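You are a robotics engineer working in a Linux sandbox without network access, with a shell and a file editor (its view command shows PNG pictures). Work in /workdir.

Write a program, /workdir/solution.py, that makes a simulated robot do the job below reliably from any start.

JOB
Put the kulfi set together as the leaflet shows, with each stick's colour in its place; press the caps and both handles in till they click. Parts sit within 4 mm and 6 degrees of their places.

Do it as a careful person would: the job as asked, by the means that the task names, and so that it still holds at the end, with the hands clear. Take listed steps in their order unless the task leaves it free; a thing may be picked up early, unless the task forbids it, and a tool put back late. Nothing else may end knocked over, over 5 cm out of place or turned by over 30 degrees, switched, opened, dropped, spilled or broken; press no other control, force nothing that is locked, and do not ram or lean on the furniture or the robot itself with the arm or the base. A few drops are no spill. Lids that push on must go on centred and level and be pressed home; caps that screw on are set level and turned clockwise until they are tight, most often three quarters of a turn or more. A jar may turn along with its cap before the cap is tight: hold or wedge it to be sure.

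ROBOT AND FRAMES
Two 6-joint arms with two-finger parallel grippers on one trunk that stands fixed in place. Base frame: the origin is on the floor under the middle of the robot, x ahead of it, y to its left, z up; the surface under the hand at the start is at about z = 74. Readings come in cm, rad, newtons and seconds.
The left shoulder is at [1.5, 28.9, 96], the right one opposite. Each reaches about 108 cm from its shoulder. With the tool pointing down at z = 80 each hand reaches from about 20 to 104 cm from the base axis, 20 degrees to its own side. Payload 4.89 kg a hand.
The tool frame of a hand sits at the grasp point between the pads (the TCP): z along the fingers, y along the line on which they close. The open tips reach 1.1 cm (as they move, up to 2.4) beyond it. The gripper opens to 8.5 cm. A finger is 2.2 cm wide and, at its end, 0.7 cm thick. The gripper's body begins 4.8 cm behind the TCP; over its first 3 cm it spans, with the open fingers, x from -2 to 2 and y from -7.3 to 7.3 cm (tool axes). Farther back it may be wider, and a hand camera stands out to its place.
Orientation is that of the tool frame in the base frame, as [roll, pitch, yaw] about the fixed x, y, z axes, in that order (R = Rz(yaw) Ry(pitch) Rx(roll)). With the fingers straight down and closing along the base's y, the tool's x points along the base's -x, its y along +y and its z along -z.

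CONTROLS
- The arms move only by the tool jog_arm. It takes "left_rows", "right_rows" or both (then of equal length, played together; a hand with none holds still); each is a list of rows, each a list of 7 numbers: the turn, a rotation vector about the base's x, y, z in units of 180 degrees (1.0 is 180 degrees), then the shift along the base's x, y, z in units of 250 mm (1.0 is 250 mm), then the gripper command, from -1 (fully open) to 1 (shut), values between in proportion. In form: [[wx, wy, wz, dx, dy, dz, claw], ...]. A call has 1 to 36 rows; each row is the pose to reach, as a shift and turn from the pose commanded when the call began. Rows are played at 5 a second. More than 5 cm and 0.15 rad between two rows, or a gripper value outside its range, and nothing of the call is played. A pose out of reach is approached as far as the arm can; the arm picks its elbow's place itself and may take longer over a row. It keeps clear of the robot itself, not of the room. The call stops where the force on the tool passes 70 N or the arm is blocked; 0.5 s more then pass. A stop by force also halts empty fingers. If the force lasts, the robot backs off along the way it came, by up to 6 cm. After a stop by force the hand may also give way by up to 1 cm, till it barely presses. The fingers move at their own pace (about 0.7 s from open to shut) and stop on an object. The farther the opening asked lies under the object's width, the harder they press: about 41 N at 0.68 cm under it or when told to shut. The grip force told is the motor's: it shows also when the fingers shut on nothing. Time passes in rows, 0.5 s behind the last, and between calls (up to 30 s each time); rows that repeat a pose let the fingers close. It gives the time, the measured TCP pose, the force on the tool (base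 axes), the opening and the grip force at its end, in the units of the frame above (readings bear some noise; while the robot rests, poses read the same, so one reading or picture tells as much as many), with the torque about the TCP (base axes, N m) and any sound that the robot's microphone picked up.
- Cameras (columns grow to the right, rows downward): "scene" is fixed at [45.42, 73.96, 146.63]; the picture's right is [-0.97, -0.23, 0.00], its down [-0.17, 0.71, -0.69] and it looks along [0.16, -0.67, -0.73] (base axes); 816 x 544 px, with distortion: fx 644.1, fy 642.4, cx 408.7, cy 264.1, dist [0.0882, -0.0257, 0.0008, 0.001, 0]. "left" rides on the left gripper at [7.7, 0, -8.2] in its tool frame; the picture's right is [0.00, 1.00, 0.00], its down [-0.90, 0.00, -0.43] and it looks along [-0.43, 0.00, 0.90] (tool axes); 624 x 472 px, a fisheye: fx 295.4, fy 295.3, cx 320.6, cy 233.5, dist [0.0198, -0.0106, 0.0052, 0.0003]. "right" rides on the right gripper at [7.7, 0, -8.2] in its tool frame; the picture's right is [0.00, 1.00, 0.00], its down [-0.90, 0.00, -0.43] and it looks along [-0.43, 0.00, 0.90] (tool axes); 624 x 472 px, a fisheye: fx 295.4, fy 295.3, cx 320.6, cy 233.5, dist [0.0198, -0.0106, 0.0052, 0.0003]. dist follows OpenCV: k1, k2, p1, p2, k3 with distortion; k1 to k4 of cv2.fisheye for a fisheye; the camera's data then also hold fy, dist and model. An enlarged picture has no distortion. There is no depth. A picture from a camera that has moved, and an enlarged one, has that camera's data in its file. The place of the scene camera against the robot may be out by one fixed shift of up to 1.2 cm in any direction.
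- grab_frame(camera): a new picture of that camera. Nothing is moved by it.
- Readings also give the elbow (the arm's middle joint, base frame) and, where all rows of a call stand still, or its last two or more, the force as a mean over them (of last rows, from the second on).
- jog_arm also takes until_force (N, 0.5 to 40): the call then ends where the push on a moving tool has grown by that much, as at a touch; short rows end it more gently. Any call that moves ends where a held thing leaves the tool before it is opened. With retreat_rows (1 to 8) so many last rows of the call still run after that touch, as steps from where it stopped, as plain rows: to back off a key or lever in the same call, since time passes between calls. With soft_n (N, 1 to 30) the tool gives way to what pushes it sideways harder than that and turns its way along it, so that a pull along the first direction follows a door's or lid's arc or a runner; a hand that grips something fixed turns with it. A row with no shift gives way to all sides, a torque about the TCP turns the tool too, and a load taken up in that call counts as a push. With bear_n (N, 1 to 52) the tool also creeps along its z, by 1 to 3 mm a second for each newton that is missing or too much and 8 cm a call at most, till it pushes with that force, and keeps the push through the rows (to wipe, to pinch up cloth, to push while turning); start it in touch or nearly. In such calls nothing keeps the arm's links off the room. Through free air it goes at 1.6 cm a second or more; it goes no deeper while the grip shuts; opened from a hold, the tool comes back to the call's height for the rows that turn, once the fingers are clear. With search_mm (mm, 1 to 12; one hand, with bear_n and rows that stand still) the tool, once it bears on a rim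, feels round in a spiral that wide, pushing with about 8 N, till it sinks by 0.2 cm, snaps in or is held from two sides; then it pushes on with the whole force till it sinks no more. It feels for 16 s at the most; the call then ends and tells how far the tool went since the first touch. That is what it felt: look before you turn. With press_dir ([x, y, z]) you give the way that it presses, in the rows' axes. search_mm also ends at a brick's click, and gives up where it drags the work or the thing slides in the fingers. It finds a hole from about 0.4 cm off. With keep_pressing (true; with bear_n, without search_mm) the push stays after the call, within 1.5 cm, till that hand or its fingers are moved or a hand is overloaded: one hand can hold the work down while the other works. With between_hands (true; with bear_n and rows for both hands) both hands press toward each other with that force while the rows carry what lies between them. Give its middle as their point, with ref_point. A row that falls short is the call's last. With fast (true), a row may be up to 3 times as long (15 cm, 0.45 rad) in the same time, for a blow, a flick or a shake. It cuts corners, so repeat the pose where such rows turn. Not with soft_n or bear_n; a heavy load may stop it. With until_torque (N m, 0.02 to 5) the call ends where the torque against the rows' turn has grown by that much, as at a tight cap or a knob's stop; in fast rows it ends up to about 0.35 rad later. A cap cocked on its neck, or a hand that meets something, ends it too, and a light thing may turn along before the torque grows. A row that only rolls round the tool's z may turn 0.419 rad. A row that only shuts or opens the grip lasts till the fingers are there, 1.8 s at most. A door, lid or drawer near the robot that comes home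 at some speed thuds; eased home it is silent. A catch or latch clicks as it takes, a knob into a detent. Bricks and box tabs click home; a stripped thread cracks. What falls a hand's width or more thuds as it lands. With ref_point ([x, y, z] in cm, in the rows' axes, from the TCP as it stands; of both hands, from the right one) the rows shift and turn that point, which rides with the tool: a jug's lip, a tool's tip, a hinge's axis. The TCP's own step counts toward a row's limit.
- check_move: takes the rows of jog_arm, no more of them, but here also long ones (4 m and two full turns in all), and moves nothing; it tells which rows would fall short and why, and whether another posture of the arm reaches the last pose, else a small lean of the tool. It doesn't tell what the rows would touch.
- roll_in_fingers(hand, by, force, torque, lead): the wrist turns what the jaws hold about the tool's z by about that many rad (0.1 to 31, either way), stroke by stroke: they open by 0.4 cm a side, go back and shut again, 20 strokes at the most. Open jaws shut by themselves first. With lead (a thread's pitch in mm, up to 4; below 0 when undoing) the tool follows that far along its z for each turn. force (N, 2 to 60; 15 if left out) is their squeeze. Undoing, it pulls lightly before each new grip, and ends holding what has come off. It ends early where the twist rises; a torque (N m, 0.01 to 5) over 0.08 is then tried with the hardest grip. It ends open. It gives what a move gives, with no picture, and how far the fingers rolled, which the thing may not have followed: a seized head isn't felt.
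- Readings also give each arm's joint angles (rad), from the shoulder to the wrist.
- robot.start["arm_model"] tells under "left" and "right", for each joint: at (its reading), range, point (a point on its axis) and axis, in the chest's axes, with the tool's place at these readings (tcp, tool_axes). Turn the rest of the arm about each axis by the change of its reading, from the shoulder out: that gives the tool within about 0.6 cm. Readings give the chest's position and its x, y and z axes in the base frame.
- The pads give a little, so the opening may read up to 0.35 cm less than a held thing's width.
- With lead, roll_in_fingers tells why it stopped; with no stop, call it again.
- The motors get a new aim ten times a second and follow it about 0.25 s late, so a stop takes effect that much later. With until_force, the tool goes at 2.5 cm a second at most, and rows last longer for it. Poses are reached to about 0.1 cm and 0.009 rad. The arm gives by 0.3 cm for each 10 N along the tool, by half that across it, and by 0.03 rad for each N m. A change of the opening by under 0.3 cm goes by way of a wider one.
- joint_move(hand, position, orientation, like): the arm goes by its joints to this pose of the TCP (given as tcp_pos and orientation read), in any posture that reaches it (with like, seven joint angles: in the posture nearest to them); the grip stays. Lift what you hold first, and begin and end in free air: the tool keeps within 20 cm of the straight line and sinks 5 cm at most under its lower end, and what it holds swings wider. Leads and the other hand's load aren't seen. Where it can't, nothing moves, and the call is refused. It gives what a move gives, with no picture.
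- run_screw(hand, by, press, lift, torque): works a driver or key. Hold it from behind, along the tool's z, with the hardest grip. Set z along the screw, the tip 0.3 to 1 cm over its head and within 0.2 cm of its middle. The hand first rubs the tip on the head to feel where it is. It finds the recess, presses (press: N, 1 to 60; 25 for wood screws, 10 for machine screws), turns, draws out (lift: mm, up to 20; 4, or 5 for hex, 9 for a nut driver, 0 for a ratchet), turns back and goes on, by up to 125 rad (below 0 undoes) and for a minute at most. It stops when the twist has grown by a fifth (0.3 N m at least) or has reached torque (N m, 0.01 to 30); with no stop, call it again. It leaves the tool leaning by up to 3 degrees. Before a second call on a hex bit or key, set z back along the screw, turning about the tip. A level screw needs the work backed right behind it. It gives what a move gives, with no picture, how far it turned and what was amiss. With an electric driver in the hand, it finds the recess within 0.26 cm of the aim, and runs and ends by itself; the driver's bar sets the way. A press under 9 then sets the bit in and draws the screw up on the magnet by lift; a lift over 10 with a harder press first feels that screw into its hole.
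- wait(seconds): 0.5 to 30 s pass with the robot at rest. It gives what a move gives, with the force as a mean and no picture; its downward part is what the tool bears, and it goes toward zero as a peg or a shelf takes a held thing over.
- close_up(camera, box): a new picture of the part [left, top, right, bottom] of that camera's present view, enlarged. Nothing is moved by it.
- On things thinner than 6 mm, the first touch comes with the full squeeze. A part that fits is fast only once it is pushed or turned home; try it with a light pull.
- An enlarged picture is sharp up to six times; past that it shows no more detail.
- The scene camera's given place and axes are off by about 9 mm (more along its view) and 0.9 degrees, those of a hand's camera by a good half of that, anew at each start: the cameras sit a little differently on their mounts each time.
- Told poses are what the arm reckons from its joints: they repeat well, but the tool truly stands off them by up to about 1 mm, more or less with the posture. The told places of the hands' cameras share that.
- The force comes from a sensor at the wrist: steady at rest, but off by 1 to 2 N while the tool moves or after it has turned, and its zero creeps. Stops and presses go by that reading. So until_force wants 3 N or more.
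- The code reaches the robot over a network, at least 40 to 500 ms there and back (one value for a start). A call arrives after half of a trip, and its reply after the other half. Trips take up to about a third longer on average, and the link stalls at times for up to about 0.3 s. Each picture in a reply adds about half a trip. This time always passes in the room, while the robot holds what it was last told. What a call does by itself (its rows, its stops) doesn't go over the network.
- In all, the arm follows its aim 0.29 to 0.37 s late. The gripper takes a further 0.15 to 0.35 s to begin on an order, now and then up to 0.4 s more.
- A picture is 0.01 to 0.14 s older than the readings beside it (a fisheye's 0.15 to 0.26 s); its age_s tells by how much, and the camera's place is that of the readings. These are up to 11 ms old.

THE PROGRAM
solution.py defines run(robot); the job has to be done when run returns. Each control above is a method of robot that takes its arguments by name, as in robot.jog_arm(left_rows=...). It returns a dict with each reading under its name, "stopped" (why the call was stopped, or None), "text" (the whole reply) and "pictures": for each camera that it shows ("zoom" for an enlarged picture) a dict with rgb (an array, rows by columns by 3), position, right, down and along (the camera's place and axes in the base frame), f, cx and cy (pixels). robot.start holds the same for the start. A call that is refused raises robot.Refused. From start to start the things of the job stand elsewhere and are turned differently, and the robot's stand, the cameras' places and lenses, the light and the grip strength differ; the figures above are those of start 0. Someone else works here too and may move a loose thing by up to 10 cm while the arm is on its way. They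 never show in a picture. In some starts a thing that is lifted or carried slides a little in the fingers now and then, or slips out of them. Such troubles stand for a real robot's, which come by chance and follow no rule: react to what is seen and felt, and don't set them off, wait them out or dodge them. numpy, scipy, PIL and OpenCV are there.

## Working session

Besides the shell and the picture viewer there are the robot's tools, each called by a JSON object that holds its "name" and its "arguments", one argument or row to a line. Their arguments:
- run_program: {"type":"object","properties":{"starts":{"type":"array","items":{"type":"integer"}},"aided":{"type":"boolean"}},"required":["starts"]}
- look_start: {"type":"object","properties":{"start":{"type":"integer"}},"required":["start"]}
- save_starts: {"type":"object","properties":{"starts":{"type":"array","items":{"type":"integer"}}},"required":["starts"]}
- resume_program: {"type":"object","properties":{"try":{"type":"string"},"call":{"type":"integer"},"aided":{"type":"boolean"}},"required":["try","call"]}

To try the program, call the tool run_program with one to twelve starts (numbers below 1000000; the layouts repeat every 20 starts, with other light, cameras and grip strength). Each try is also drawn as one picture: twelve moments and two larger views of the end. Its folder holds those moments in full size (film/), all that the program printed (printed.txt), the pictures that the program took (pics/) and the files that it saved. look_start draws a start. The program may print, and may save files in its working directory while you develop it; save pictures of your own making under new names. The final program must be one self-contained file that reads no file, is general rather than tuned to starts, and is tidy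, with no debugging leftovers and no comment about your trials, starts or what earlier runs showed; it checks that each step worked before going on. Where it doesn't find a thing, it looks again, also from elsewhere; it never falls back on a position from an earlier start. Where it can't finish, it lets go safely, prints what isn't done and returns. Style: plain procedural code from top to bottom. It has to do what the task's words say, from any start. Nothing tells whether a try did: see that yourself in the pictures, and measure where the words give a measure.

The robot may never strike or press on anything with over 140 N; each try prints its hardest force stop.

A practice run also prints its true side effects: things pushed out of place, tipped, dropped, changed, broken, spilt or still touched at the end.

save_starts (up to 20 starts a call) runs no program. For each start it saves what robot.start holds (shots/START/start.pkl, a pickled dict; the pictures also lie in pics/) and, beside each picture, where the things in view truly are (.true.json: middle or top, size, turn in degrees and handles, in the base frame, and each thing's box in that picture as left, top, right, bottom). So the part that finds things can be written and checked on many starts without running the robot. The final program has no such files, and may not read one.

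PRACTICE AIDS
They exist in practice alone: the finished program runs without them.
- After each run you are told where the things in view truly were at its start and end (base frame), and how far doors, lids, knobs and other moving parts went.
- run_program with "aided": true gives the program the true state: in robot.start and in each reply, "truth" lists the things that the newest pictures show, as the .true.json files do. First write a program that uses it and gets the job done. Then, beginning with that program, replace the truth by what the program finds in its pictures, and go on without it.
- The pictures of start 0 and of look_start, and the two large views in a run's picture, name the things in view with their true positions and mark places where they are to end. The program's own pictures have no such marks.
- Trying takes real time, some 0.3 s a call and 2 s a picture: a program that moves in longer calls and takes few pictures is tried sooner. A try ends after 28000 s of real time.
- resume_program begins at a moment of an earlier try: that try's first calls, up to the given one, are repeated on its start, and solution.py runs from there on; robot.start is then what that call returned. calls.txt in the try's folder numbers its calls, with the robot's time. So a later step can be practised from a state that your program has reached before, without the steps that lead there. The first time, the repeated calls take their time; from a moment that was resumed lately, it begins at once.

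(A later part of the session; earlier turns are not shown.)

```bash
cd /workdir && ls && wc -l src/* dev/*.py && cat src/a_base.py
```

```text
build.sh
dev
mont.py
pics
runs
shots
solution.py
src
start0
tr.sh
v
   637 src/a_base.py
   119 src/b_stand.py
   149 src/c_find.py
   285 src/d_survey.py
   220 src/e_pick.py
   179 src/f_place.py
    10 src/z_run.py
     5 dev/ed.py
    40 dev/fit0.py
    68 dev/hooks.py
    30 dev/kin.py
    16 dev/m1.py
    35 dev/m2.py
    15 dev/m3.py
    24 dev/m4.py
    15 dev/mont.py
    73 dev/motion0.py
    35 dev/off.py
     6 dev/run_survey.py
    12 dev/t1.py
    33 dev/t10.py
    13 dev/t2.py
     9 dev/t3.py
     8 dev/t4.py
    16 dev/t5.py
    12 dev/t6.py
    14 dev/t7.py
     9 dev/t8.py
     8 dev/t9.py
  2095 total
"""Puts the kulfi set together: moulds, caps, sticks and handles, in the leaflet's order.

Lengths are in cm and angles in rad. A pose is a pair (position, 3x3 matrix of axes).
"""
import cv2
import numpy as np
from scipy.ndimage import map_coordinates, maximum_filter
from scipy.spatial.transform import Rotation

X, Y, UP = np.eye(3)
DOWN = np.diag([-1.0, 1.0, -1.0])
OTHER = {"left": "right", "right": "left"}
SIDE = {"left": 1.0, "right": -1.0}
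FULL_OPENING = 8.5

# The stand in its own frame: x along it, the label on its -y side, z from the table up.
HOLES = np.array([(x, y, 0.0) for y in (3.8, -3.8) for x in (-6.4, 0.0, 6.4)])
HOLE_RADIUS = 1.8
PLATE_HALF = (9.57, 6.77)
BASE_HALF = (12.2, 7.2)
PLATE_Z = 5.58
SEAT_Z = 0.8
SOCKET_X, SOCKET_Y, SOCKET_Z, SOCKET_RADIUS = 11.0, 4.0, 3.8, 0.6

TRAY_FLOOR, TRAY_RIM, TRAY_HALF = 0.4, 2.0, (16.0, 15.15)

# The parts, each in its own frame: upright as in the finished set, with its lowest point at the origin.
LAYERS = ("mould", "cap", "stick")
COLOURS = ("red", "yellow", "green")
MOULD_LENGTH, MOULD_TIP_RADIUS, MOULD_MOUTH_RADIUS, MOULD_RIM_RADIUS = 9.2, 1.05, 1.95, 2.05
CAP_RADIUS, CAP_FACE, CAP_HEIGHT, CAP_BOSS_RADIUS = 2.45, 1.2, 2.0, 0.75
STICK_LENGTH, STICK_SHAFT, STICK_COLLAR = 10.6, 7.0, 7.22
HANDLE_HEIGHT, HANDLE_GRIP_HALF, HANDLE_GRIP_RADIUS = 11.5, 2.6, 0.7
RIM_Z = SEAT_Z + MOULD_LENGTH
CAP_Z = 9.2
BOSS_Z = CAP_Z + CAP_HEIGHT

# Their bodies as rods (from, to, radius, radius) and their sharp edges as rings (centre, axis, radius).
RODS = {
    "mould": [(0 * UP, 8.5 * UP, MOULD_TIP_RADIUS, MOULD_RIM_RADIUS),
              (8.5 * UP, MOULD_LENGTH * UP, MOULD_RIM_RADIUS, MOULD_RIM_RADIUS)],
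    "cap": [(0 * UP, CAP_FACE * UP, CAP_RADIUS, CAP_RADIUS), (CAP_FACE * UP, 1.8 * UP, CAP_BOSS_RADIUS, CAP_BOSS_RADIUS)],
    "stick": [(0.3 * UP, STICK_SHAFT * UP, 0.24, 0.24), (STICK_SHAFT * UP, STICK_COLLAR * UP, 1.1, 1.1),
              (STICK_COLLAR * UP, 9.9 * UP, 0.6, 0.67), (9.9 * UP, STICK_LENGTH * UP, 0.67, 0.5)],
    "handle": [(HANDLE_HEIGHT * UP - HANDLE_GRIP_HALF * X, HANDLE_HEIGHT * UP + HANDLE_GRIP_HALF * X,
                HANDLE_GRIP_RADIUS, HANDLE_GRIP_RADIUS),
               *[(x * X + 0.3 * UP, x * X + 10.3 * UP, 0.25, 0.25) for x in (-SOCKET_Y, SOCKET_Y)]],
}
RINGS = {
    "mould": [(0 * UP, UP, MOULD_TIP_RADIUS), (MOULD_LENGTH * UP, UP, MOULD_MOUTH_RADIUS)],
    "cap": [(0 * UP, UP, CAP_RADIUS), (CAP_FACE * UP, UP, CAP_RADIUS), (CAP_HEIGHT * UP, UP, CAP_BOSS_RADIUS),
            (1.8 * UP, UP, 0.28)],
    "stick": [(0 * UP, UP, 0.185), (STICK_SHAFT * UP, UP, 1.1), (STICK_COLLAR * UP, UP, 1.1), (STICK_LENGTH * UP, UP, 0.5)],
    "handle": [*[(HANDLE_HEIGHT * UP + x * X, X, 0.62) for x in (-HANDLE_GRIP_HALF, HANDLE_GRIP_HALF)],
               *[(x * X, UP, 0.18) for x in (-SOCKET_Y, SOCKET_Y)]],
}

# The leaflet in the frame of its colour plan: the dots' spacing, and the sheet's left, right, lower and upper edge.
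PLAN_SCALE = 0.565
LEAFLET_EDGES = (-33.2, 8.4, -6.3, 23.9)

S = {}


# ---------------------------------------------------------------- geometry

def rot(vector):
    return cv2.Rodrigues(np.asarray(vector, float))[0]


def rotvec(matrix):
    return Rotation.from_matrix(matrix).as_rotvec()


def unit(vector):
    vector = np.asarray(vector, float)
    return vector / np.maximum(np.linalg.norm(vector, axis=-1, keepdims=True), 1e-9)


def wrap(angle, period=2 * np.pi):
    return (angle + period / 2) % period - period / 2


def heading(angle):
    return np.array([np.cos(angle), np.sin(angle), 0.0])


def bearing(vector):
    return float(np.arctan2(vector[1], vector[0]))


def gap(a, b):
    """Distance between two points as seen from above."""
    return float(np.hypot(a[0] - b[0], a[1] - b[1]))


def at_height(point, z):
    return np.array([point[0], point[1], z], float)


def swing(a, b):
    """Rotation vector of the shortest turn from direction a to direction b."""
    axis = np.cross(a, b)
    return unit(axis) * np.arctan2(np.linalg.norm(axis), np.dot(a, b))


def frame(z, x):
    z = unit(z)
    x = unit(x - z * np.dot(x, z))
    return np.column_stack([x, np.cross(z, x), z])


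def compose(outer, inner):
    return outer[0] + outer[1] @ inner[0], outer[1] @ inner[1]


def inverse(where):
    return -where[1].T @ where[0], where[1].T


def down(yaw=0.0, lean=0.0, roll=0.0):
    """Tool axes with the fingers down. At yaw 0 the camera is on the robot's side; lean points them away from it."""
    return rot(UP * yaw) @ rot(X * roll) @ rot(-Y * lean) @ DOWN


def swing_and_yaw(axes):
    tilt = swing(-UP, axes[:, 2])
    return tilt, bearing(-(rot(-tilt) @ axes)[:, 0])


# ---------------------------------------------------------------- arms

def pose(hand):
    reply = S["reply"]
    return (np.array(reply[hand + "_tcp_pos"], float),
            Rotation.from_euler("xyz", reply[hand + "_orientation"]).as_matrix())


def opening(hand):
    return S["reply"][hand + "_opening"]


def finger_reach(width):
    """How far the fingertips stand beyond the TCP at this opening."""
    return float(np.interp(width, [0.0, 3.0, 5.0, 6.5, 8.5], [2.42, 2.36, 2.12, 1.8, 1.1]))


def claw(hand):
    return float(np.clip(1 - 2 * S["width"][hand] / FULL_OPENING, -1, 1))


def jog(**arguments):
    reply = S["reply"] = S["robot"].jog_arm(**arguments)
    if "snap" in str(reply.get("heard")) or "click" in str(reply.get("heard")):
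        S["clicks"] += 1
    return reply


def path(start, waypoints, step, turn):
    """Poses along straight lines. Yaw is blended apart from tilt, so the wrist never rolls through its stop."""
    poses = []
    for goal in waypoints:
        (tilt0, yaw0), (tilt1, yaw1) = swing_and_yaw(start[1]), swing_and_yaw(goal[1])
        angle = np.hypot(np.linalg.norm(tilt1 - tilt0), yaw1 - yaw0) if tilt0 @ tilt0 + tilt1 @ tilt1 < 0.01 \
            else np.linalg.norm(tilt1 - tilt0) + abs(yaw1 - yaw0)
        count = max(1, int(np.ceil(max(np.linalg.norm(goal[0] - start[0]) / step, angle / turn))))
        for s in np.arange(1, count + 1) / count:
            poses.append((start[0] + (goal[0] - start[0]) * s,
                          rot(tilt0 + (tilt1 - tilt0) * s) @ down(yaw0 + (yaw1 - yaw0) * s)))
        start = goal
    return poses


def rows_from(hand, start, poses):
    return [[*map(float, rotvec(axes @ start[1].T) / np.pi), *map(float, (place - start[0]) / 25), claw(hand)]
            for place, axes in poses]


def move(ways, step=4.5, turn=0.14, **options):
    """Moves the hands together through their waypoints; returns why the move was stopped, or None."""
    starts = {hand: pose(hand) for hand in ways}
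    paths = {hand: path(starts[hand], ways[hand], step, turn) for hand in ways}
    count = max(map(len, paths.values())) + (0 if options else 1)
    for poses in paths.values():
        poses += [poses[-1]] * (count - len(poses))
    first = 0
    while first < count:
        last = first + 1
        while last < min(count, first + 36) and all(
                np.linalg.norm(rotvec(paths[hand][last][1] @ starts[hand][1].T)) < 2.8 for hand in ways):
            last += 1
        rows = {hand + "_rows": rows_from(hand, starts[hand], paths[hand][first:last]) for hand in ways}
        stopped = jog(**rows, **options)["stopped"]
        if stopped and "blocked" in stopped and not options:
            raise RuntimeError("the arm met something on its way")
        if stopped:
            return stopped
        starts = {hand: paths[hand][last - 1] for hand in ways}
        first = last
    return None


def go(hand, *waypoints, **options):
    return move({hand: waypoints}, **options)


def grip(hand, width):
    S["width"][hand] = width
    jog(**{hand + "_rows": [[0.0] * 6 + [claw(hand)]] * 2})


def shoulder(hand):
    return np.array(S["robot"].start["arm_model"][hand]["point"][0]) + S["reply"]["chest position"]


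def spare_reach(hand, goal):
    """How much reach the arm has to spare at this tool pose; below 0 also where its wrist would near its roll stop
    or its dead point, or the forearm would stand out over the table's right edge."""
    model = S["robot"].start["arm_model"][hand]
    point, across = np.array(model["point"]), np.array(model["axis"][1])
    links = np.diff(point[[1, 3, 4, 5, 6]], axis=0)
    upper, fore, _, wrist = np.linalg.norm(links - np.outer(links @ across, across), axis=1)
    offset = (point[5] - point[0]) @ across
    centre = goal[0] - goal[1][:, 2] * (np.linalg.norm(model["tcp"] - point[6]) + wrist) - shoulder(hand)
    distance = max(np.hypot(centre[0], centre[1]), 20)
    pan = bearing(centre) - np.arcsin(offset / distance)
    normal = heading(pan + np.pi / 2)
    joint = centre - offset * normal - wrist * unit(np.cross(goal[1][:, 2], normal))
    if distance < 24 or abs(swing_and_yaw(goal[1])[1] - pan) > 2.85 or abs(goal[1][:, 2] @ normal) > 0.9:
        return -1.0
    return min(upper + fore - 1.2 - np.linalg.norm(joint), joint[1] + shoulder(hand)[1] - S["edge"] - 8.5)


def in_reach(hand, goal):
    return spare_reach(hand, goal) > 0


def shifted(where, shift):
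    return where[0] + shift, where[1]


def backed(tool, distance):
    return shifted(tool, -distance * tool[1][:, 2])


# ---------------------------------------------------------------- cameras

def camera_axes(picture):
    return np.column_stack([picture["right"], picture["down"], picture["along"]])


def mounted(picture, mount):
    """The picture with its camera's pose corrected by a shift and a turn in the camera's own axes."""
    place, axes = picture["told"]
    return {**picture, "eye": place + axes @ mount[:3], "axes": axes @ rot(mount[3:])}


def adopt(picture, hand):
    told = np.array(picture["position"], float), Rotation.from_matrix(camera_axes(picture)).as_matrix()
    tone = np.sqrt(picture["rgb"].astype(np.float32) + 8) * 16
    return mounted({**picture, "told": told, "hand": hand, "tool": pose(hand), "width": opening(hand),
                    "tone": cv2.GaussianBlur(tone, (0, 0), 0.8)}, S["mount"][hand])


def project(picture, points):
    local = (np.atleast_2d(points) - picture["eye"]) @ picture["axes"]
    if picture.get("model") == "fisheye":
        radius = np.maximum(np.hypot(local[:, 0], local[:, 1]), 1e-9)
        angle = np.arctan2(radius, local[:, 2])
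        scale = angle * np.polyval([*picture["dist"][::-1], 1.0], angle ** 2) / radius
    else:
        scale = 1 / np.maximum(local[:, 2], 1e-3)
    return local[:, :2] * scale[:, None] * [picture["f"], picture.get("fy", picture["f"])] \
        + [picture["cx"], picture["cy"]]


def rays(picture, pixels):
    flat = (np.atleast_2d(pixels) - [picture["cx"], picture["cy"]]) / [picture["f"], picture.get("fy", picture["f"])]
    if picture.get("model") != "fisheye":
        return unit(np.column_stack([flat, np.ones(len(flat))])) @ picture["axes"].T
    angle = radius = np.linalg.norm(flat, axis=1)
    for _ in range(6):
        angle = radius / np.polyval([*picture["dist"][::-1], 1.0], angle ** 2)
    return np.column_stack([unit(flat) * np.sin(angle)[:, None], np.cos(angle)]) @ picture["axes"].T


def on_level(picture, pixels, z):
    way = rays(picture, pixels)
    return picture["eye"] + way * ((z - picture["eye"][2]) / np.minimum(way[:, 2], -1e-3))[:, None]


def camera_at(hand, tool):
    """The hand's wide camera as it stands with the tool at this pose."""
    place, axes = S["camera"][hand]
    told = tool[0] + tool[1] @ place, tool[1] @ axes
    return mounted({**S["lens"][hand], "told": told}, S["mount"][hand])


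def wide_view(hand):
    return adopt(S["robot"].grab_frame(camera=hand)["pictures"][hand], hand)


def close_view(hand, centre, radius):
    """An enlarged picture of the ball with this centre and radius."""
    camera = camera_at(hand, pose(hand))
    height, width = camera["rgb"].shape[:2]
    half = camera["f"] * np.arctan2(radius, np.linalg.norm(centre - camera["eye"]))
    half = np.clip(half, 40, height * 0.4)
    u, v = np.clip(project(camera, centre)[0], half + 1, [width - half - 1, height - half - 1])
    box = [int(u - half), int(v - half), int(u + half), int(v + half)]
    return adopt(S["robot"].close_up(camera=hand, box=box)["pictures"]["zoom"], hand)


def viewpoint(hand, target, distance, axes):
    """The tool pose from which the hand's camera faces the target."""
    place, camera = S["camera"][hand]
    return target - axes @ (camera[:, 2] * distance + place), axes


def in_box(origin, points, low, high):
    """Which lines of sight from origin to the points pass through the box."""
    way = points - origin
    way = np.where(np.abs(way) < 1e-9, 1e-9, way)
    a, b = (np.array(low) - origin) / way, (np.array(high) - origin) / way
    enter, leave = np.minimum(a, b).max(axis=1), np.maximum(a, b).min(axis=1)
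    return (enter < leave) & (enter < 1) & (leave > 0)


def visible(picture, points, margin=0.12):
    """Which points lie in the picture and are not hidden by the camera's own gripper."""
    height, width = picture["rgb"].shape[:2]
    pixels = project(picture, points)
    seen = np.all((pixels > 4) & (pixels < [width - 5, height - 5]), axis=1)
    seen &= unit(points - picture["eye"]) @ picture["axes"][:, 2] > 0.42
    place, axes = picture["tool"]
    eye, local = (picture["eye"] - place) @ axes, (points - place) @ axes
    local[:, 1] = np.abs(local[:, 1])
    inner, tip = picture["width"] / 2, finger_reach(picture["width"])
    for low, high in (((-1.1, inner, tip - 4.0), (1.1, inner + 1.4, tip)),
                      ((-1.9, inner - 0.1, -9.0), (1.9, inner + 3.6, tip - 3.6)),
                      ((-2.0, -4.0, -9.0), (2.0, 7.5, -4.7))):
        seen &= ~in_box(eye * [1, 0, 1] + Y * eye[1] * np.sign(((points - place) @ axes)[:, 1:2]), local,
                        np.array(low) - margin, np.array(high) + margin)
    return seen


def sample(image, pixels):
    shape = pixels.shape[:-1]
    flat = pixels.reshape(-1, 2)
    return np.stack([map_coordinates(image[..., k], flat.T[::-1], order=1, mode="nearest", output=np.float32)
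                     for k in range(image.shape[2])], axis=-1).reshape(*shape, -1)


def hsv(rgb):
    """Hue in degrees from -60 to 300, saturation and value from 0 to 1."""
    rgb = np.asarray(rgb, np.float32)
    out = cv2.cvtColor(rgb.reshape(1, -1, 3) / 255, cv2.COLOR_RGB2HSV).reshape(rgb.shape)
    return (out[..., 0] + 60) % 360 - 60, out[..., 1], out[..., 2]


def coloured(rgb, name):
    hue, saturation, value = hsv(rgb)
    low, high, vivid = {"red": (-25, 9, 0.42), "orange": (12, 30, 0.58), "yellow": (38, 68, 0.5),
                        "green": (85, 165, 0.3), "blue": (200, 250, 0.42)}[name]
    return (hue > low) & (hue < high) & (saturation > vivid) & (value > 0.08)


def colour_at(picture, points):
    return sample(picture["rgb"], project(picture, points))


# ---------------------------------------------------------------- outlines and their fit
# An outline is an array of rows (point, tangent) in 3D.

def circle(centre, radius, count=32, axis=UP):
    axes = frame(axis, X if abs(axis[0]) < 0.8 else Y)
    angles = (np.arange(count) + 0.5) * 2 * np.pi / count
    cos, sin = np.cos(angles)[:, None], np.sin(angles)[:, None]
    return np.hstack([centre + radius * (cos * axes[:, 0] + sin * axes[:, 1]), cos * axes[:, 1] - sin * axes[:, 0]])


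def segment(a, b, count=12):
    s = ((np.arange(count) + 0.5) / count)[:, None]
    return np.hstack([a + (b - a) * s, np.tile(unit(b - a), (count, 1))])


def rectangle(half, z, spacing=0.7):
    corners = [np.array([i * half[0], j * half[1], z]) for i, j in ((1, 1), (-1, 1), (-1, -1), (1, -1), (1, 1))]
    return np.vstack([segment(a, b, int(np.linalg.norm(b - a) / spacing)) for a, b in zip(corners, corners[1:])])


def flanks(eye, a, b, radius_a, radius_b, count=10):
    """The two lines along which a rod or cone from a to b stands out against its background."""
    axis = unit(b - a)
    toward = eye - a - axis * np.dot(eye - a, axis)
    radius_at_eye = radius_a + (radius_b - radius_a) * np.dot(eye - a, axis) / np.linalg.norm(b - a)
    cos = np.clip(radius_at_eye / np.linalg.norm(toward), -1, 1)
    toward = unit(toward)
    sides = [cos * toward + sign * np.sqrt(1 - cos ** 2) * np.cross(axis, toward) for sign in (1, -1)]
    return np.vstack([segment(a + side * radius_a, b + side * radius_b, count) for side in sides])


def placed(outline, origin, axes):
    return np.hstack([outline[:, :3] @ axes.T + origin, outline[:, 3:] @ axes.T])


def behind_rod(eye, points, a, b, radius_a, radius_b):
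    """Which points the rod or cone from a to b hides from the eye."""
    length, axis = np.linalg.norm(b - a), unit(b - a)
    way, distance = unit(points - eye), np.linalg.norm(points - eye, axis=1)
    height, climb = np.dot(eye - a, axis), way @ axis
    climb = np.where(np.abs(climb) < 1e-6, 1e-6, climb)
    enter, leave = np.sort([-height / climb, (length - height) / climb], axis=0)
    enter, leave = np.maximum(enter, 0), np.minimum(leave, distance - 0.1)
    offset, drift = eye - a - axis * height, way - np.outer(climb, axis)
    depth = np.clip(-(drift @ offset) / np.maximum((drift ** 2).sum(axis=1), 1e-9), enter, np.maximum(enter, leave))
    radius = radius_a + (radius_b - radius_a) * (height + depth * climb) / length
    return (enter < leave) & (np.linalg.norm(offset + drift * depth[:, None], axis=1) < radius)


def nearest_edges(picture, outline, reach):
    """For each outline point: the clearest edge within reach (cm) across it, its normal and how clear it is."""
    pixels = project(picture, outline[:, :3])
    along = unit(project(picture, outline[:, :3] + 0.01 * outline[:, 3:]) - pixels)
    across = along[:, ::-1] * [1, -1]
    scale = picture["f"] / np.median(np.linalg.norm(outline[:, :3] - picture["eye"], axis=1))
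    span = max(1.5, reach * scale)
    steps = np.arange(-np.ceil(span) - 1, np.ceil(span) + 1.1, 0.5)
    line = pixels[:, None] + steps[None, :, None] * across[:, None]
    before, middle, after = (sample(picture["tone"], line + k * along[:, None]) for k in (-1.5, 0.0, 1.5))
    profile = (before + middle + after) / 3
    strength = np.linalg.norm(profile[:, 2:] - profile[:, :-2], axis=2)
    slant = np.linalg.norm(after - before, axis=2)[:, 1:-1] / 3
    steps = steps[1:-1]
    peak = (strength[:, 1:-1] >= strength[:, :-2]) & (strength[:, 1:-1] >= strength[:, 2:])
    merit = peak * (np.sqrt(strength) * np.exp(-0.5 * (steps / span) ** 2) * (strength > 2 * slant))[:, 1:-1]
    row, best = np.arange(len(pixels)), merit.argmax(axis=1) + 1
    a, b, c = strength[row, best - 1], strength[row, best], strength[row, best + 1]
    offset = steps[best] + 0.25 * np.clip((a - c) / (a - 2 * b + c - 1e-6), -2, 2)
    clear = np.clip((b - 1.5) / 3, 0, 1) * (merit.max(axis=1) > 0)
    return pixels + offset[:, None] * across, across, clear, scale


def fit(scene, start, reaches, spread):
    """Fits parameters so that outlines fall on edges in pictures.

    scene(x) gives a list of (picture, outline) and scene(x, True) says which of their points can be seen.
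    spread is how far each parameter is expected to lie from its start.
    Returns the parameters and, for each picture, the share of the points in sight that lie on an edge.
    """
    start, spread = np.array(start, float), np.array(spread, float)
    x = start.copy()
    free = np.flatnonzero(spread > 0)
    for reach in reaches:
        masks = scene(x, True)
        if min(mask.sum() for mask in masks) < 6:
            return x, [0.0] * len(masks)
        found = [nearest_edges(picture, outline[mask], reach) for (picture, outline), mask in zip(scene(x), masks)]

        def misses(values):
            return [((project(picture, outline[mask, :3]) - edge) * normal).sum(axis=1) / scale
                    for (picture, outline), mask, (edge, normal, _, scale) in zip(scene(values), masks, found)]

        clear = np.concatenate([item[2] for item in found])
        miss = np.concatenate(misses(x))
        slope = np.column_stack([(np.concatenate(misses(x + 1e-3 * spread[k] * np.eye(len(x))[k])) - miss) / 1e-3
                                 for k in free])
        change = np.zeros(len(free))
        for width in np.maximum(reach * np.array([0.8, 0.5, 0.3, 0.2, 0.2]), 0.015):
            weight = clear / (1 + ((miss + slope @ change) / width) ** 2) / (3 * width) ** 2
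            change = np.linalg.solve(slope.T @ (slope * weight[:, None]) + np.eye(len(free)),
                                     -slope.T @ (miss * weight) - (x - start)[free] / spread[free])
        x[free] += change * spread[free]
    return x, [float(np.mean(item[2] * (np.abs(miss) < max(0.05, 1.0 / item[3]))))
               for item, miss in zip(found, misses(x))]


def fit_one(picture, outline_of, start, reaches, spread, hidden=None):
    """fit() for one picture; hidden(x, points) tells which points other things cover."""
    def scene(x, masks=False):
        outline = outline_of(x)
        if not masks:
            return [(picture, outline)]
        seen = visible(picture, outline[:, :3])
        return [seen if hidden is None else seen & ~hidden(x, outline[:, :3])]

    x, shares = fit(scene, start, reaches, spread)
    return x, shares[0]


def plan_view(picture, centre, half, pitch):
    """The picture redrawn on the level square round centre: its points, their pixels and which are in sight."""
    steps = np.arange(-round(half / pitch), round(half / pitch) + 1) * pitch
    points = centre + steps[None, :, None] * X + steps[:, None, None] * Y
    flat = points.reshape(-1, 3)
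    pixels = project(picture, flat).reshape(len(steps), len(steps), 2).astype(np.float32)
    count = len(steps[::3])
    seen = visible(picture, points[::3, ::3].reshape(-1, 3), 0.25).reshape(count, count)
    return points, pixels, seen.repeat(3, axis=0).repeat(3, axis=1)[:len(steps), :len(steps)]


def edge_field(picture, centre, half, pitch):
    """Edge directions on a level square, as complex numbers of doubled angle and of size up to 1."""
    _, pixels, seen = plan_view(picture, centre, half, pitch)
    blur = 0.4 * pitch * picture["f"] / np.linalg.norm(centre - picture["eye"])
    tone = cv2.GaussianBlur(picture["tone"], (0, 0), blur) if blur > 0.6 else picture["tone"]
    image = cv2.GaussianBlur(cv2.remap(tone, pixels, None, cv2.INTER_LINEAR), (0, 0), 0.7)
    slope = cv2.Sobel(image, cv2.CV_32F, 1, 0) / 8 + 1j * cv2.Sobel(image, cv2.CV_32F, 0, 1) / 8
    return seen * (slope ** 2).sum(axis=2) / ((np.abs(slope) ** 2).sum(axis=2) + 12)


def match(picture, outline, centre, half, pitch, yaws=(0.0,)):
    """Slides and turns an outline made of level curves over the square round centre.

    Returns the best agreement with the picture's edges at each place, the yaw that gives it and the places.
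    """
    size = np.linalg.norm(outline[:, :2], axis=1).max() + 2 * pitch
    levels = np.round(outline[:, 2], 2)
    count, pad = round(half / pitch), round(size / pitch)
    side = cv2.getOptimalDFTSize(2 * (count + pad) + 1)
    spectra = {z: np.fft.fft2(edge_field(picture, centre + UP * z, (count + pad) * pitch, pitch), (side, side))
               for z in np.unique(levels)}
    best, best_yaw = np.full((2 * count + 1,) * 2, -1.0), np.zeros((2 * count + 1,) * 2)
    for yaw in yaws:
        turned = placed(outline, np.zeros(3), rot(UP * yaw))
        column, row = (np.round(turned[:, :2] / pitch).astype(int) + pad).T
        total = 0
        for z, spectrum in spectra.items():
            template, here = np.zeros((side, side), np.complex64), levels == z
            np.add.at(template, (row[here], column[here]), -(turned[here, 3] + 1j * turned[here, 4]) ** 2)
            total = total + spectrum * np.conj(np.fft.fft2(template))
        score = np.fft.ifft2(total).real[:2 * count + 1, :2 * count + 1] / len(outline)
        best_yaw[score > best] = yaw
        best = np.maximum(best, score)
    steps = np.arange(-count, count + 1) * pitch
    return best, best_yaw, centre + steps[None, :, None] * X + steps[:, None, None] * Y


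def peaks(score, least, apart, most=12):
    """Indices of the highest local maxima, best first."""
    rows, columns = np.nonzero((score == maximum_filter(score, 2 * int(apart) + 1)) & (score > least))
    return sorted(zip(rows, columns), key=lambda index: -score[index])[:most]


# ---------------------------------------------------------------- parts in pictures

def hidden_by_part(eye, points, kind, where, margin):
    eye, points = (eye - where[0]) @ where[1], (points - where[0]) @ where[1]
    return np.any([behind_rod(eye, points, a, b, radius_a + margin, radius_b + margin)
                   for a, b, radius_a, radius_b in RODS[kind]], axis=0)


def part_outline(kind, where, eye):
    eye = (eye - where[0]) @ where[1]
    curves = [circle(centre, radius, int(24 + 12 * radius), axis) for centre, axis, radius in RINGS[kind]]
    curves += [flanks(eye, a, b, radius_a, radius_b, int(2.5 * np.linalg.norm(b - a)))
               for a, b, radius_a, radius_b in RODS[kind] if np.linalg.norm(b - a) > 1]
    return placed(np.vstack(curves), *where)


def turned(where, turn, pivot):
    """The pose turned about its own axes through the point at height pivot."""
    return compose(where, (UP * pivot - rot(turn) @ UP * pivot, rot(turn)))


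def fit_part(picture, kind, where, shift, turn, reaches, above=0.0, pivot=0.0, hidden=None):
    """A part's pose refined in one picture, and the share of its outline that agrees.

    shift and turn say how far it may be off along and about its own axes, turning at height pivot.
    What lies lower than above is taken to be out of sight.
    """
    def posed(x):
        return turned(shifted(where, where[1] @ x[:3]), x[3:], pivot)

    def covered(x, points):
        out = hidden_by_part(picture["eye"], points, kind, posed(x), -0.015) | (points[:, 2] < above)
        return out if hidden is None else out | hidden(points)

    x, share = fit_one(picture, lambda x: part_outline(kind, posed(x), picture["eye"]), np.zeros(6), reaches,
                       [*shift, *turn], covered)
    return posed(x), share


def search_part(picture, kind, poses, shifts, most, above=0.0):
    """Tries a part's outline in each pose with each shift; returns the best few results that differ."""
    small = cv2.GaussianBlur(picture["tone"], (0, 0), 1.2)[::2, ::2]
    slope = cv2.Sobel(small, cv2.CV_32F, 1, 0) / 8 + 1j * cv2.Sobel(small, cv2.CV_32F, 0, 1) / 8
    field = (slope ** 2).sum(axis=2) / ((np.abs(slope) ** 2).sum(axis=2) + 12)
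    scores = np.full((len(poses), len(shifts)), -1.0)
    for row, where in zip(scores, poses):
        outline = part_outline(kind, where, picture["eye"])
        points = outline[:, :3]
        outline = outline[visible(picture, points) & (points[:, 2] > above)
                          & ~hidden_by_part(picture["eye"], points, kind, where, -0.015)]
        if len(outline) > 10:
            along = unit(project(picture, outline[:, :3] + 0.01 * outline[:, 3:]) - project(picture, outline[:, :3]))
            pixels = project(picture, (outline[:, :3] + shifts[:, None]).reshape(-1, 3))
            u, v = np.clip(np.round(pixels / 2).astype(int), 0, np.array(field.shape[::-1]) - 1).T
            row[:] = -(field[v, u].reshape(len(shifts), -1) * (along @ [1, -1j]) ** 2).real.mean(axis=1)
    best = []
    for k in np.argsort(-scores, axis=None)[:300]:
        where = shifted(poses[k // len(shifts)], shifts[k % len(shifts)])
        if len(best) < most and all(np.linalg.norm(where[0] - old[0]) + 6 * np.linalg.norm(where[1] - old[1]) > 0.6
                                    for old in best):
            best.append(where)
    return best


def grid(way_a, steps_a, way_b, steps_b):
    return np.array([way_a * a + way_b * b for a in steps_a for b in steps_b])


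def patch(picture, where, z, radii):
    """The colours on level rings round a part's axis."""
    points = placed(np.vstack([circle(UP * z, radius, 16) for radius in radii]), *where)[:, :3]
    seen = visible(picture, points)
    return colour_at(picture, points[seen] if seen.any() else points)


def stick_colour(picture, where):
    colours = np.vstack([patch(picture, where, z, (0.1, 0.35)) for z in (8.5, 9.3, 10.0, STICK_LENGTH)])
    shares = [coloured(colours, name).mean() for name in COLOURS]
    return COLOURS[int(np.argmax(shares))] if max(shares) > 0.55 else None


def looks_like_cap(picture, where):
    """A pale disc with a dark bore in its middle."""
    _, saturation, value = hsv(patch(picture, where, CAP_FACE, (1.5, 2.0)))
    bore = hsv(patch(picture, where, 1.8, (0.0, 0.12)))[2].min()
    return np.quantile(saturation, 0.75) < 0.3 and np.median(value) > 0.22 and bore < 0.82 * np.median(value) \
        and np.quantile(value, 0.15) > 0.55 * np.median(value)


def looks_like_mould_end(picture, where):
    """A grey disc with nothing else that is grey round it."""
    inside, around = (hsv(patch(picture, where, 0.0, radii))[1] for radii in ((0.0, 0.4, 0.8), (1.7, 2.6)))
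    return np.quantile(inside, 0.85) < 0.33 and np.mean(around > 0.33) > 0.45
```

```bash
cd /workdir && cat src/d_survey.py
```

```text
# ---------------------------------------------------------------- keeping clear

def body_points(kind, where):
    rings = [circle(a + (b - a) * s, radius_a + (radius_b - radius_a) * s, int(8 + 8 * radius_b), b - a)
             for a, b, radius_a, radius_b in RODS[kind] for s in np.linspace(0, 1, 2 + int(np.linalg.norm(b - a) / 0.8))]
    return placed(np.vstack(rings), *where)[:, :3]


def leaflet_points():
    left, right, low, high = LEAFLET_EDGES
    sheet = np.array([(x, y, 0.0) for x in np.linspace(left, right, 28) for y in np.linspace(low, high, 21)])
    return S["leaflet"][0] + sheet @ S["leaflet"][1].T


def obstacles(without=None):
    """Points on everything that the gripper must not touch."""
    clouds = [body_points(thing["kind"], thing["where"]) for thing in S["things"] if thing is not without]
    clouds += [body_points(kind, where) for kind, where in seated_parts()]
    clouds += [circle(place + UP * 3.2, 0.7, 10)[:, :3] for place in S["holders"]]
    rims = [rectangle(np.array(TRAY_HALF) - inset, z) for inset, z in ((0.0, TRAY_RIM), (0.4, TRAY_RIM), (0.9, 0.8))]
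    clouds += [placed(np.vstack(rims), at_height(tray, S["table"]), rot(UP * tray[2]))[:, :3] for tray in S["trays"].values()]
    stand = [rectangle(np.array(PLATE_HALF) - inset, PLATE_Z) for inset in np.arange(0, 6.1, 1.0)]
    stand += [rectangle(BASE_HALF, SEAT_Z), segment(*[np.array([x, -BASE_HALF[1], 2.4]) for x in (-3, 3)])]
    stand += [circle(np.array([x, y, SOCKET_Z]), 0.7, 10) for x in (-SOCKET_X, SOCKET_X) for y in (-SOCKET_Y, SOCKET_Y)]
    clouds.append(at_height(Y * S["edge"], S["table"]) + grid(X, np.arange(30, 112, 2.0), UP, np.arange(0, 28, 3.0)))
    return np.vstack(clouds + [on_stand(np.vstack(stand)[:, :3]), leaflet_points()])


def clearance(tool, width, cloud):
    """The least distance between the points and the room that the gripper takes up on its way in along its axis."""
    local = (cloud - tool[0]) @ tool[1]
    local = local[np.hypot(local[:, 0], local[:, 1]) < 14]
    local[:, 1] = np.abs(local[:, 1])
    inner, tip = width / 2, finger_reach(width)
    boxes = ((-1.1, 1.1, inner, inner + 0.7, tip), (-1.1, 1.1, inner, inner + 1.4, tip - 0.55),
             (-1.9, 1.9, -1, inner + 1.6, tip - 3.6), (-1.4, 1.4, -1, inner + 3.5, tip - 4.3),
             (-1.4, 1.4, -1, inner / 2 + 5.2, -3.8), (-1.4, 1.4, -1, 6.6 + 0.12 * width, -5.3),
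             (-5.5, 10.1, -1, 1.7, -8.3), (-3.9, 3.9, -1, 3.9, -10.1), (-7.0, 7.0, -1, 7.0, -18.0))
    least = 5.0
    for x0, x1, y0, y1, z1 in boxes if len(local) else ():
        outside = np.column_stack([np.maximum(x0 - local[:, 0], local[:, 0] - x1),
                                   np.maximum(y0 - local[:, 1], local[:, 1] - y1), local[:, 2] - z1])
        least = min(least, (np.linalg.norm(np.maximum(outside, 0), axis=1) + np.minimum(outside.max(axis=1), 0)).min())
    return least


def hang(hand, axes):
    """How far the fingers, the wrist or the load reach below the TCP with the tool turned this way."""
    load, bare = S["load"][hand], max(2.8, 11 * (1 - axes[2, 2] ** 2))
    if load is None:
        return bare
    return max(bare, -body_points(load["kind"], compose((np.zeros(3), axes), load["hold"]))[:, 2].min())


def tallest():
    """The height of the highest part on the table or the stand."""
    if max(S["filled"]) == 3:
        return S["table"] + BOSS_Z + STICK_LENGTH - STICK_SHAFT
    return S["table"] + SEAT_Z + HANDLE_HEIGHT + HANDLE_GRIP_RADIUS


def safe_height(hand, axes):
    return tallest() + 1.5 + hang(hand, axes)


def route(hand, goal):
    """Waypoints to the goal that pass over everything on the table and in front of the leaflet."""
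    place, axes = pose(hand)
    height = max(safe_height(hand, axes), safe_height(hand, goal[1]))
    start, end = at_height(place, max(place[2], height)), at_height(goal[0], max(goal[0][2], height))
    way = [(start, axes)] if start[2] > place[2] + 0.3 else []
    if S["leaflet"] is not None:
        sheet = leaflet_points()
        sheet = sheet[sheet[:, 2] > min(start[2], end[2]) - hang(hand, axes) - 2]
        line = np.linspace(start, end, 12)[1:-1]
        if len(sheet) and np.linalg.norm(line[:, None, :2] - sheet[:, :2], axis=2).min() < 9:
            near, far = sorted((start, end), key=lambda point: point[0])
            way.append((np.array([near[0], far[1], far[2]]), axes if far is start else goal[1]))
    return way + ([(end, goal[1])] if end[2] > goal[0][2] + 0.3 else []) + [goal]


def travel(**goals):
    return move({hand: route(hand, goal) for hand, goal in goals.items()})


def rest_pose(hand):
    return np.array([np.clip(S["stand"][0] - 8, 45, 65), 42.0 if hand == "left" else -30.0, S["table"] + 33]), DOWN


def make_room(hand):
    """Sends the other hand to its own side, unless it is there."""
    other = OTHER[hand]
    if SIDE[other] * (pose(other)[0][1] - rest_pose(other)[0][1]) < -3:
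        travel(**{other: rest_pose(other)})


# ---------------------------------------------------------------- the first look round

def begin(robot):
    S.clear()
    S.update(robot=robot, reply=robot.start, clicks=0, table=74.0, stand=np.array([60.0, 0.0, 0.0]), leaflet=None,
             filled=[0] * 6, handles=[], things=[], trays={}, holders=[], mount={}, width={}, load={}, lens={}, camera={})
    S["edge"] = shoulder("right")[1] - 16
    for hand in OTHER:
        lens = robot.start["pictures"][hand]
        S["lens"][hand], S["mount"][hand], S["width"][hand], S["load"][hand] = lens, np.zeros(6), FULL_OPENING, None
        S["camera"][hand] = compose(inverse(pose(hand)), (np.array(lens["position"], float), camera_axes(lens)))


def locate_stand(hand, picture):
    """Finds the stand anywhere on the table, but for which way round it is."""
    for x, y in ((0, 0), (55, 0), (68, 0), (60, 15), (60, -12), (45, 0)):
        if x:
            travel(**{hand: (np.array([x, y, S["table"] + 34]), DOWN)})
            picture = wide_view(hand)
        stand, _, share = search_stand(picture, np.array([65.0, 0.0, 0.0]), 30, np.arange(0, np.pi, 0.05), 2.0)
        if share > 0.55:
            S["stand"] = np.array([*stand[:2], S["stand"][2] + wrap(stand[2] - S["stand"][2], np.pi)])
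            return True
    return False


def stand_views(hand):
    """Pictures of the stand from above, from the front and from both sides."""
    pictures = []
    wishes = (((0, -20, 29), (0, -10, 29), (0, 0, 29), (0, 10, 29)), ((75, 0, 27), (60, 10, 27), (45, 20, 27)),
              ((0, 25, 34), (0, 15, 34)), ((-75, 0, 31), (-60, 10, 31), (-45, 20, 31)))
    for choices in wishes:
        centre = on_stand(np.zeros(3), PLATE_Z)
        poses = [viewpoint(hand, centre, distance, down(np.radians(yaw * SIDE[hand]), np.radians(lean)))
                 for yaw, lean, distance in choices]
        poses = [goal for goal in poses if in_reach(hand, goal)]
        if poses:
            travel(**{hand: poses[0]})
            pictures.append(close_view(hand, centre, 14))
    return pictures


def calibrate(hand):
    """Works out how the hand's camera sits on it. Returns the pictures, or None if the stand is not to be seen."""
    for _ in range(3):
        pictures = stand_views(hand)
        mount, stand, rise, shares = fit_mount(pictures, hand, S["stand"])
        if len(pictures) > 2 and min(shares) > 0.6 and np.abs(mount[:3]).max() < 2.0:
            S["mount"][hand], S["stand"] = mount, stand
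            S["table"] += rise
            return [mounted(picture, mount) for picture in pictures]
        if not locate_stand(hand, wide_view(hand)):
            break
    return None


def settle_label(hand, pictures):
    """Turns the stand's frame so that its label is on the -y side."""
    votes = sum(map(label_votes, pictures))
    for side, lean in ((1, 0.0), (-1, 0.0), (1, 0.3), (-1, 0.3)):
        if abs(votes) >= 1:
            break
        yaw = np.clip(wrap(S["stand"][2] - side * np.pi / 2), -1.8, 1.8)
        label = on_stand(Y * side * BASE_HALF[1], 1.5)
        goal = viewpoint(hand, label, 32, down(yaw, lean))
        if in_reach(hand, goal):
            travel(**{hand: goal})
            votes += label_votes(close_view(hand, label, 8))
    if votes < 0:
        S["stand"][2] = wrap(S["stand"][2] + np.pi)
    return abs(votes) >= 0.5


def read_leaflet(hand):
    """Reads the colour for each hole, in two enlarged pictures that must agree."""
    for ahead, side in ((26, -10), (26, 4), (26, -22), (36, -10), (18, -10), (26, 20), (36, 8), (36, -26)):
        target = np.array([S["stand"][0] + ahead, S["stand"][1] + side, S["table"] + 6])
        place = np.array([min(target[0] - 27, S["stand"][0], 76), target[1], S["table"] + 28])
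        travel(**{hand: (place, down(0.0, np.arctan2(target[0] - place[0], 26) - 0.35))})
        first = find_plan(close_view(hand, target, 16))
        second = first and find_plan(close_view(hand, first[1][0], 9))
        if second and second[0] == first[0]:
            S["plan"], S["leaflet"] = second
            return True
    return False


def remember(found, picture):
    """Takes things into the list; of two sightings of one thing the nearer and clearer one is kept."""
    for thing in found:
        thing["merit"] = thing["share"] / np.linalg.norm(thing["where"][0] - picture["eye"])
        same = [old for old in S["things"] if old["kind"] == thing["kind"] and gap(old["where"][0], thing["where"][0]) < 2]
        if all(old["merit"] < thing["merit"] for old in same):
            forget(*same)
            S["things"].append(thing)
            for x in {"stick": [0.0], "handle": [-SOCKET_Y, SOCKET_Y]}.get(thing["kind"], []):
                place = thing["where"][0] + thing["where"][1][:, 0] * x
                S["holders"] = [old for old in S["holders"] if gap(old, place) > 1.5] + [place]


def forget(*things):
    S["things"] = [old for old in S["things"] if not any(old is thing for thing in things)]


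def on_stand_area(point, margin=0.0):
    origin, axes = stand_frame()
    return np.all(np.abs((point - origin) @ axes)[:2] < np.array(BASE_HALF) + margin)


def on_leaflet(picture, point):
    origin, axes = S["leaflet"]
    eye, point = (picture["eye"] - origin) @ axes, (point - origin) @ axes
    x, y, _ = eye + (point - eye) * eye[2] / (eye[2] - point[2] + 1e-9)
    left, right, low, high = LEAFLET_EDGES
    return point[2] < 0 and left < x < right and low < y < high


def find_things(picture, kind, centre, half):
    finder = {"mould": find_moulds, "cap": find_caps, "stick": find_sticks, "handle": find_handles}[kind]
    return [thing for thing in finder(picture, centre, half)
            if not on_stand_area(thing["where"][0]) and not on_leaflet(picture, thing["where"][0])
            and (kind == "cap" or floor_at(thing["where"][0]) > S["table"] or len(S["trays"]) < 2)]


def survey(hand, round_number=0):
    """Looks over the hand's side of the table and lists the parts that are there."""
    kinds = ("mould",) if hand == "left" else ("cap", "stick", "handle")
    forget(*[thing for thing in S["things"] if thing["kind"] in kinds])
    offset = 5 * heading(2.4 * round_number) * (round_number > 0)

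    def view_from(x, y):
        goal = np.array([np.clip(x, 45, 82), y, S["table"] + 30]) + offset, DOWN
        while not in_reach(hand, goal):
            goal = shifted(goal, unit(rest_pose(hand)[0] - goal[0]))
        travel(**{hand: goal})
        return wide_view(hand)

    pictures = [view_from(S["stand"][0] + 3, SIDE[hand] * 31)]
    tray = find_tray(pictures[0], pictures[0]["eye"] + X * 7, 22)
    if tray is not None:
        S["trays"][hand] = tray
        if hand == "right":
            S["edge"] = find_edge(pictures[0], tray)
    x, y = S["trays"].get(hand, pictures[0]["tool"][0])[:2]
    spots = ((x - 5, y - 4), (x + 5, y + 4)) if hand == "left" else \
        ((x - 5, y + 5), (x - 5, y - 7), (x + 12, y), (S["stand"][0] - 2, S["stand"][1] - 4))
    pictures += [view_from(*spot) for spot in spots]
    for picture in pictures:
        for kind in kinds:
            centre, half = (picture["eye"] + X * 10, 36) if kind == "cap" else (picture["eye"] + X * 3, 20)
            remember(find_things(picture, kind, centre, half), picture)


def still_needed(kind):
    if kind == "handle":
        return 2 - len(S["handles"])
    return sum(filled <= LAYERS.index(kind) for filled in S["filled"])


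def take_stock(hand, kinds):
    """Surveys until every part that is still needed has been seen, three times at the most."""
    for round_number in range(3):
        survey(hand, round_number)
        if all(sum(thing["kind"] == kind for thing in S["things"]) >= still_needed(kind) for kind in kinds):
            break


def look_round():
    """Calibrates both cameras on the stand, reads the leaflet and lists the parts. Returns what failed, or None."""
    if not locate_stand("left", adopt(S["robot"].start["pictures"]["left"], "left")):
        return "the stand was not found"
    make_room("left")
    if not calibrate("left"):
        return "the left camera could not be checked against the stand"
    left_table = S["table"]
    travel(left=rest_pose("left"))
    pictures = calibrate("right")
    if not pictures:
        return "the right camera could not be checked against the stand"
    S["table"] = (S["table"] + left_table) / 2
    if not settle_label("right", pictures):
        return "the stand's label was not found"
    if not read_leaflet("right"):
        return "the leaflet could not be read"
    take_stock("right", ("cap", "stick", "handle"))
    take_stock("left", ("mould",))
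    return None
```

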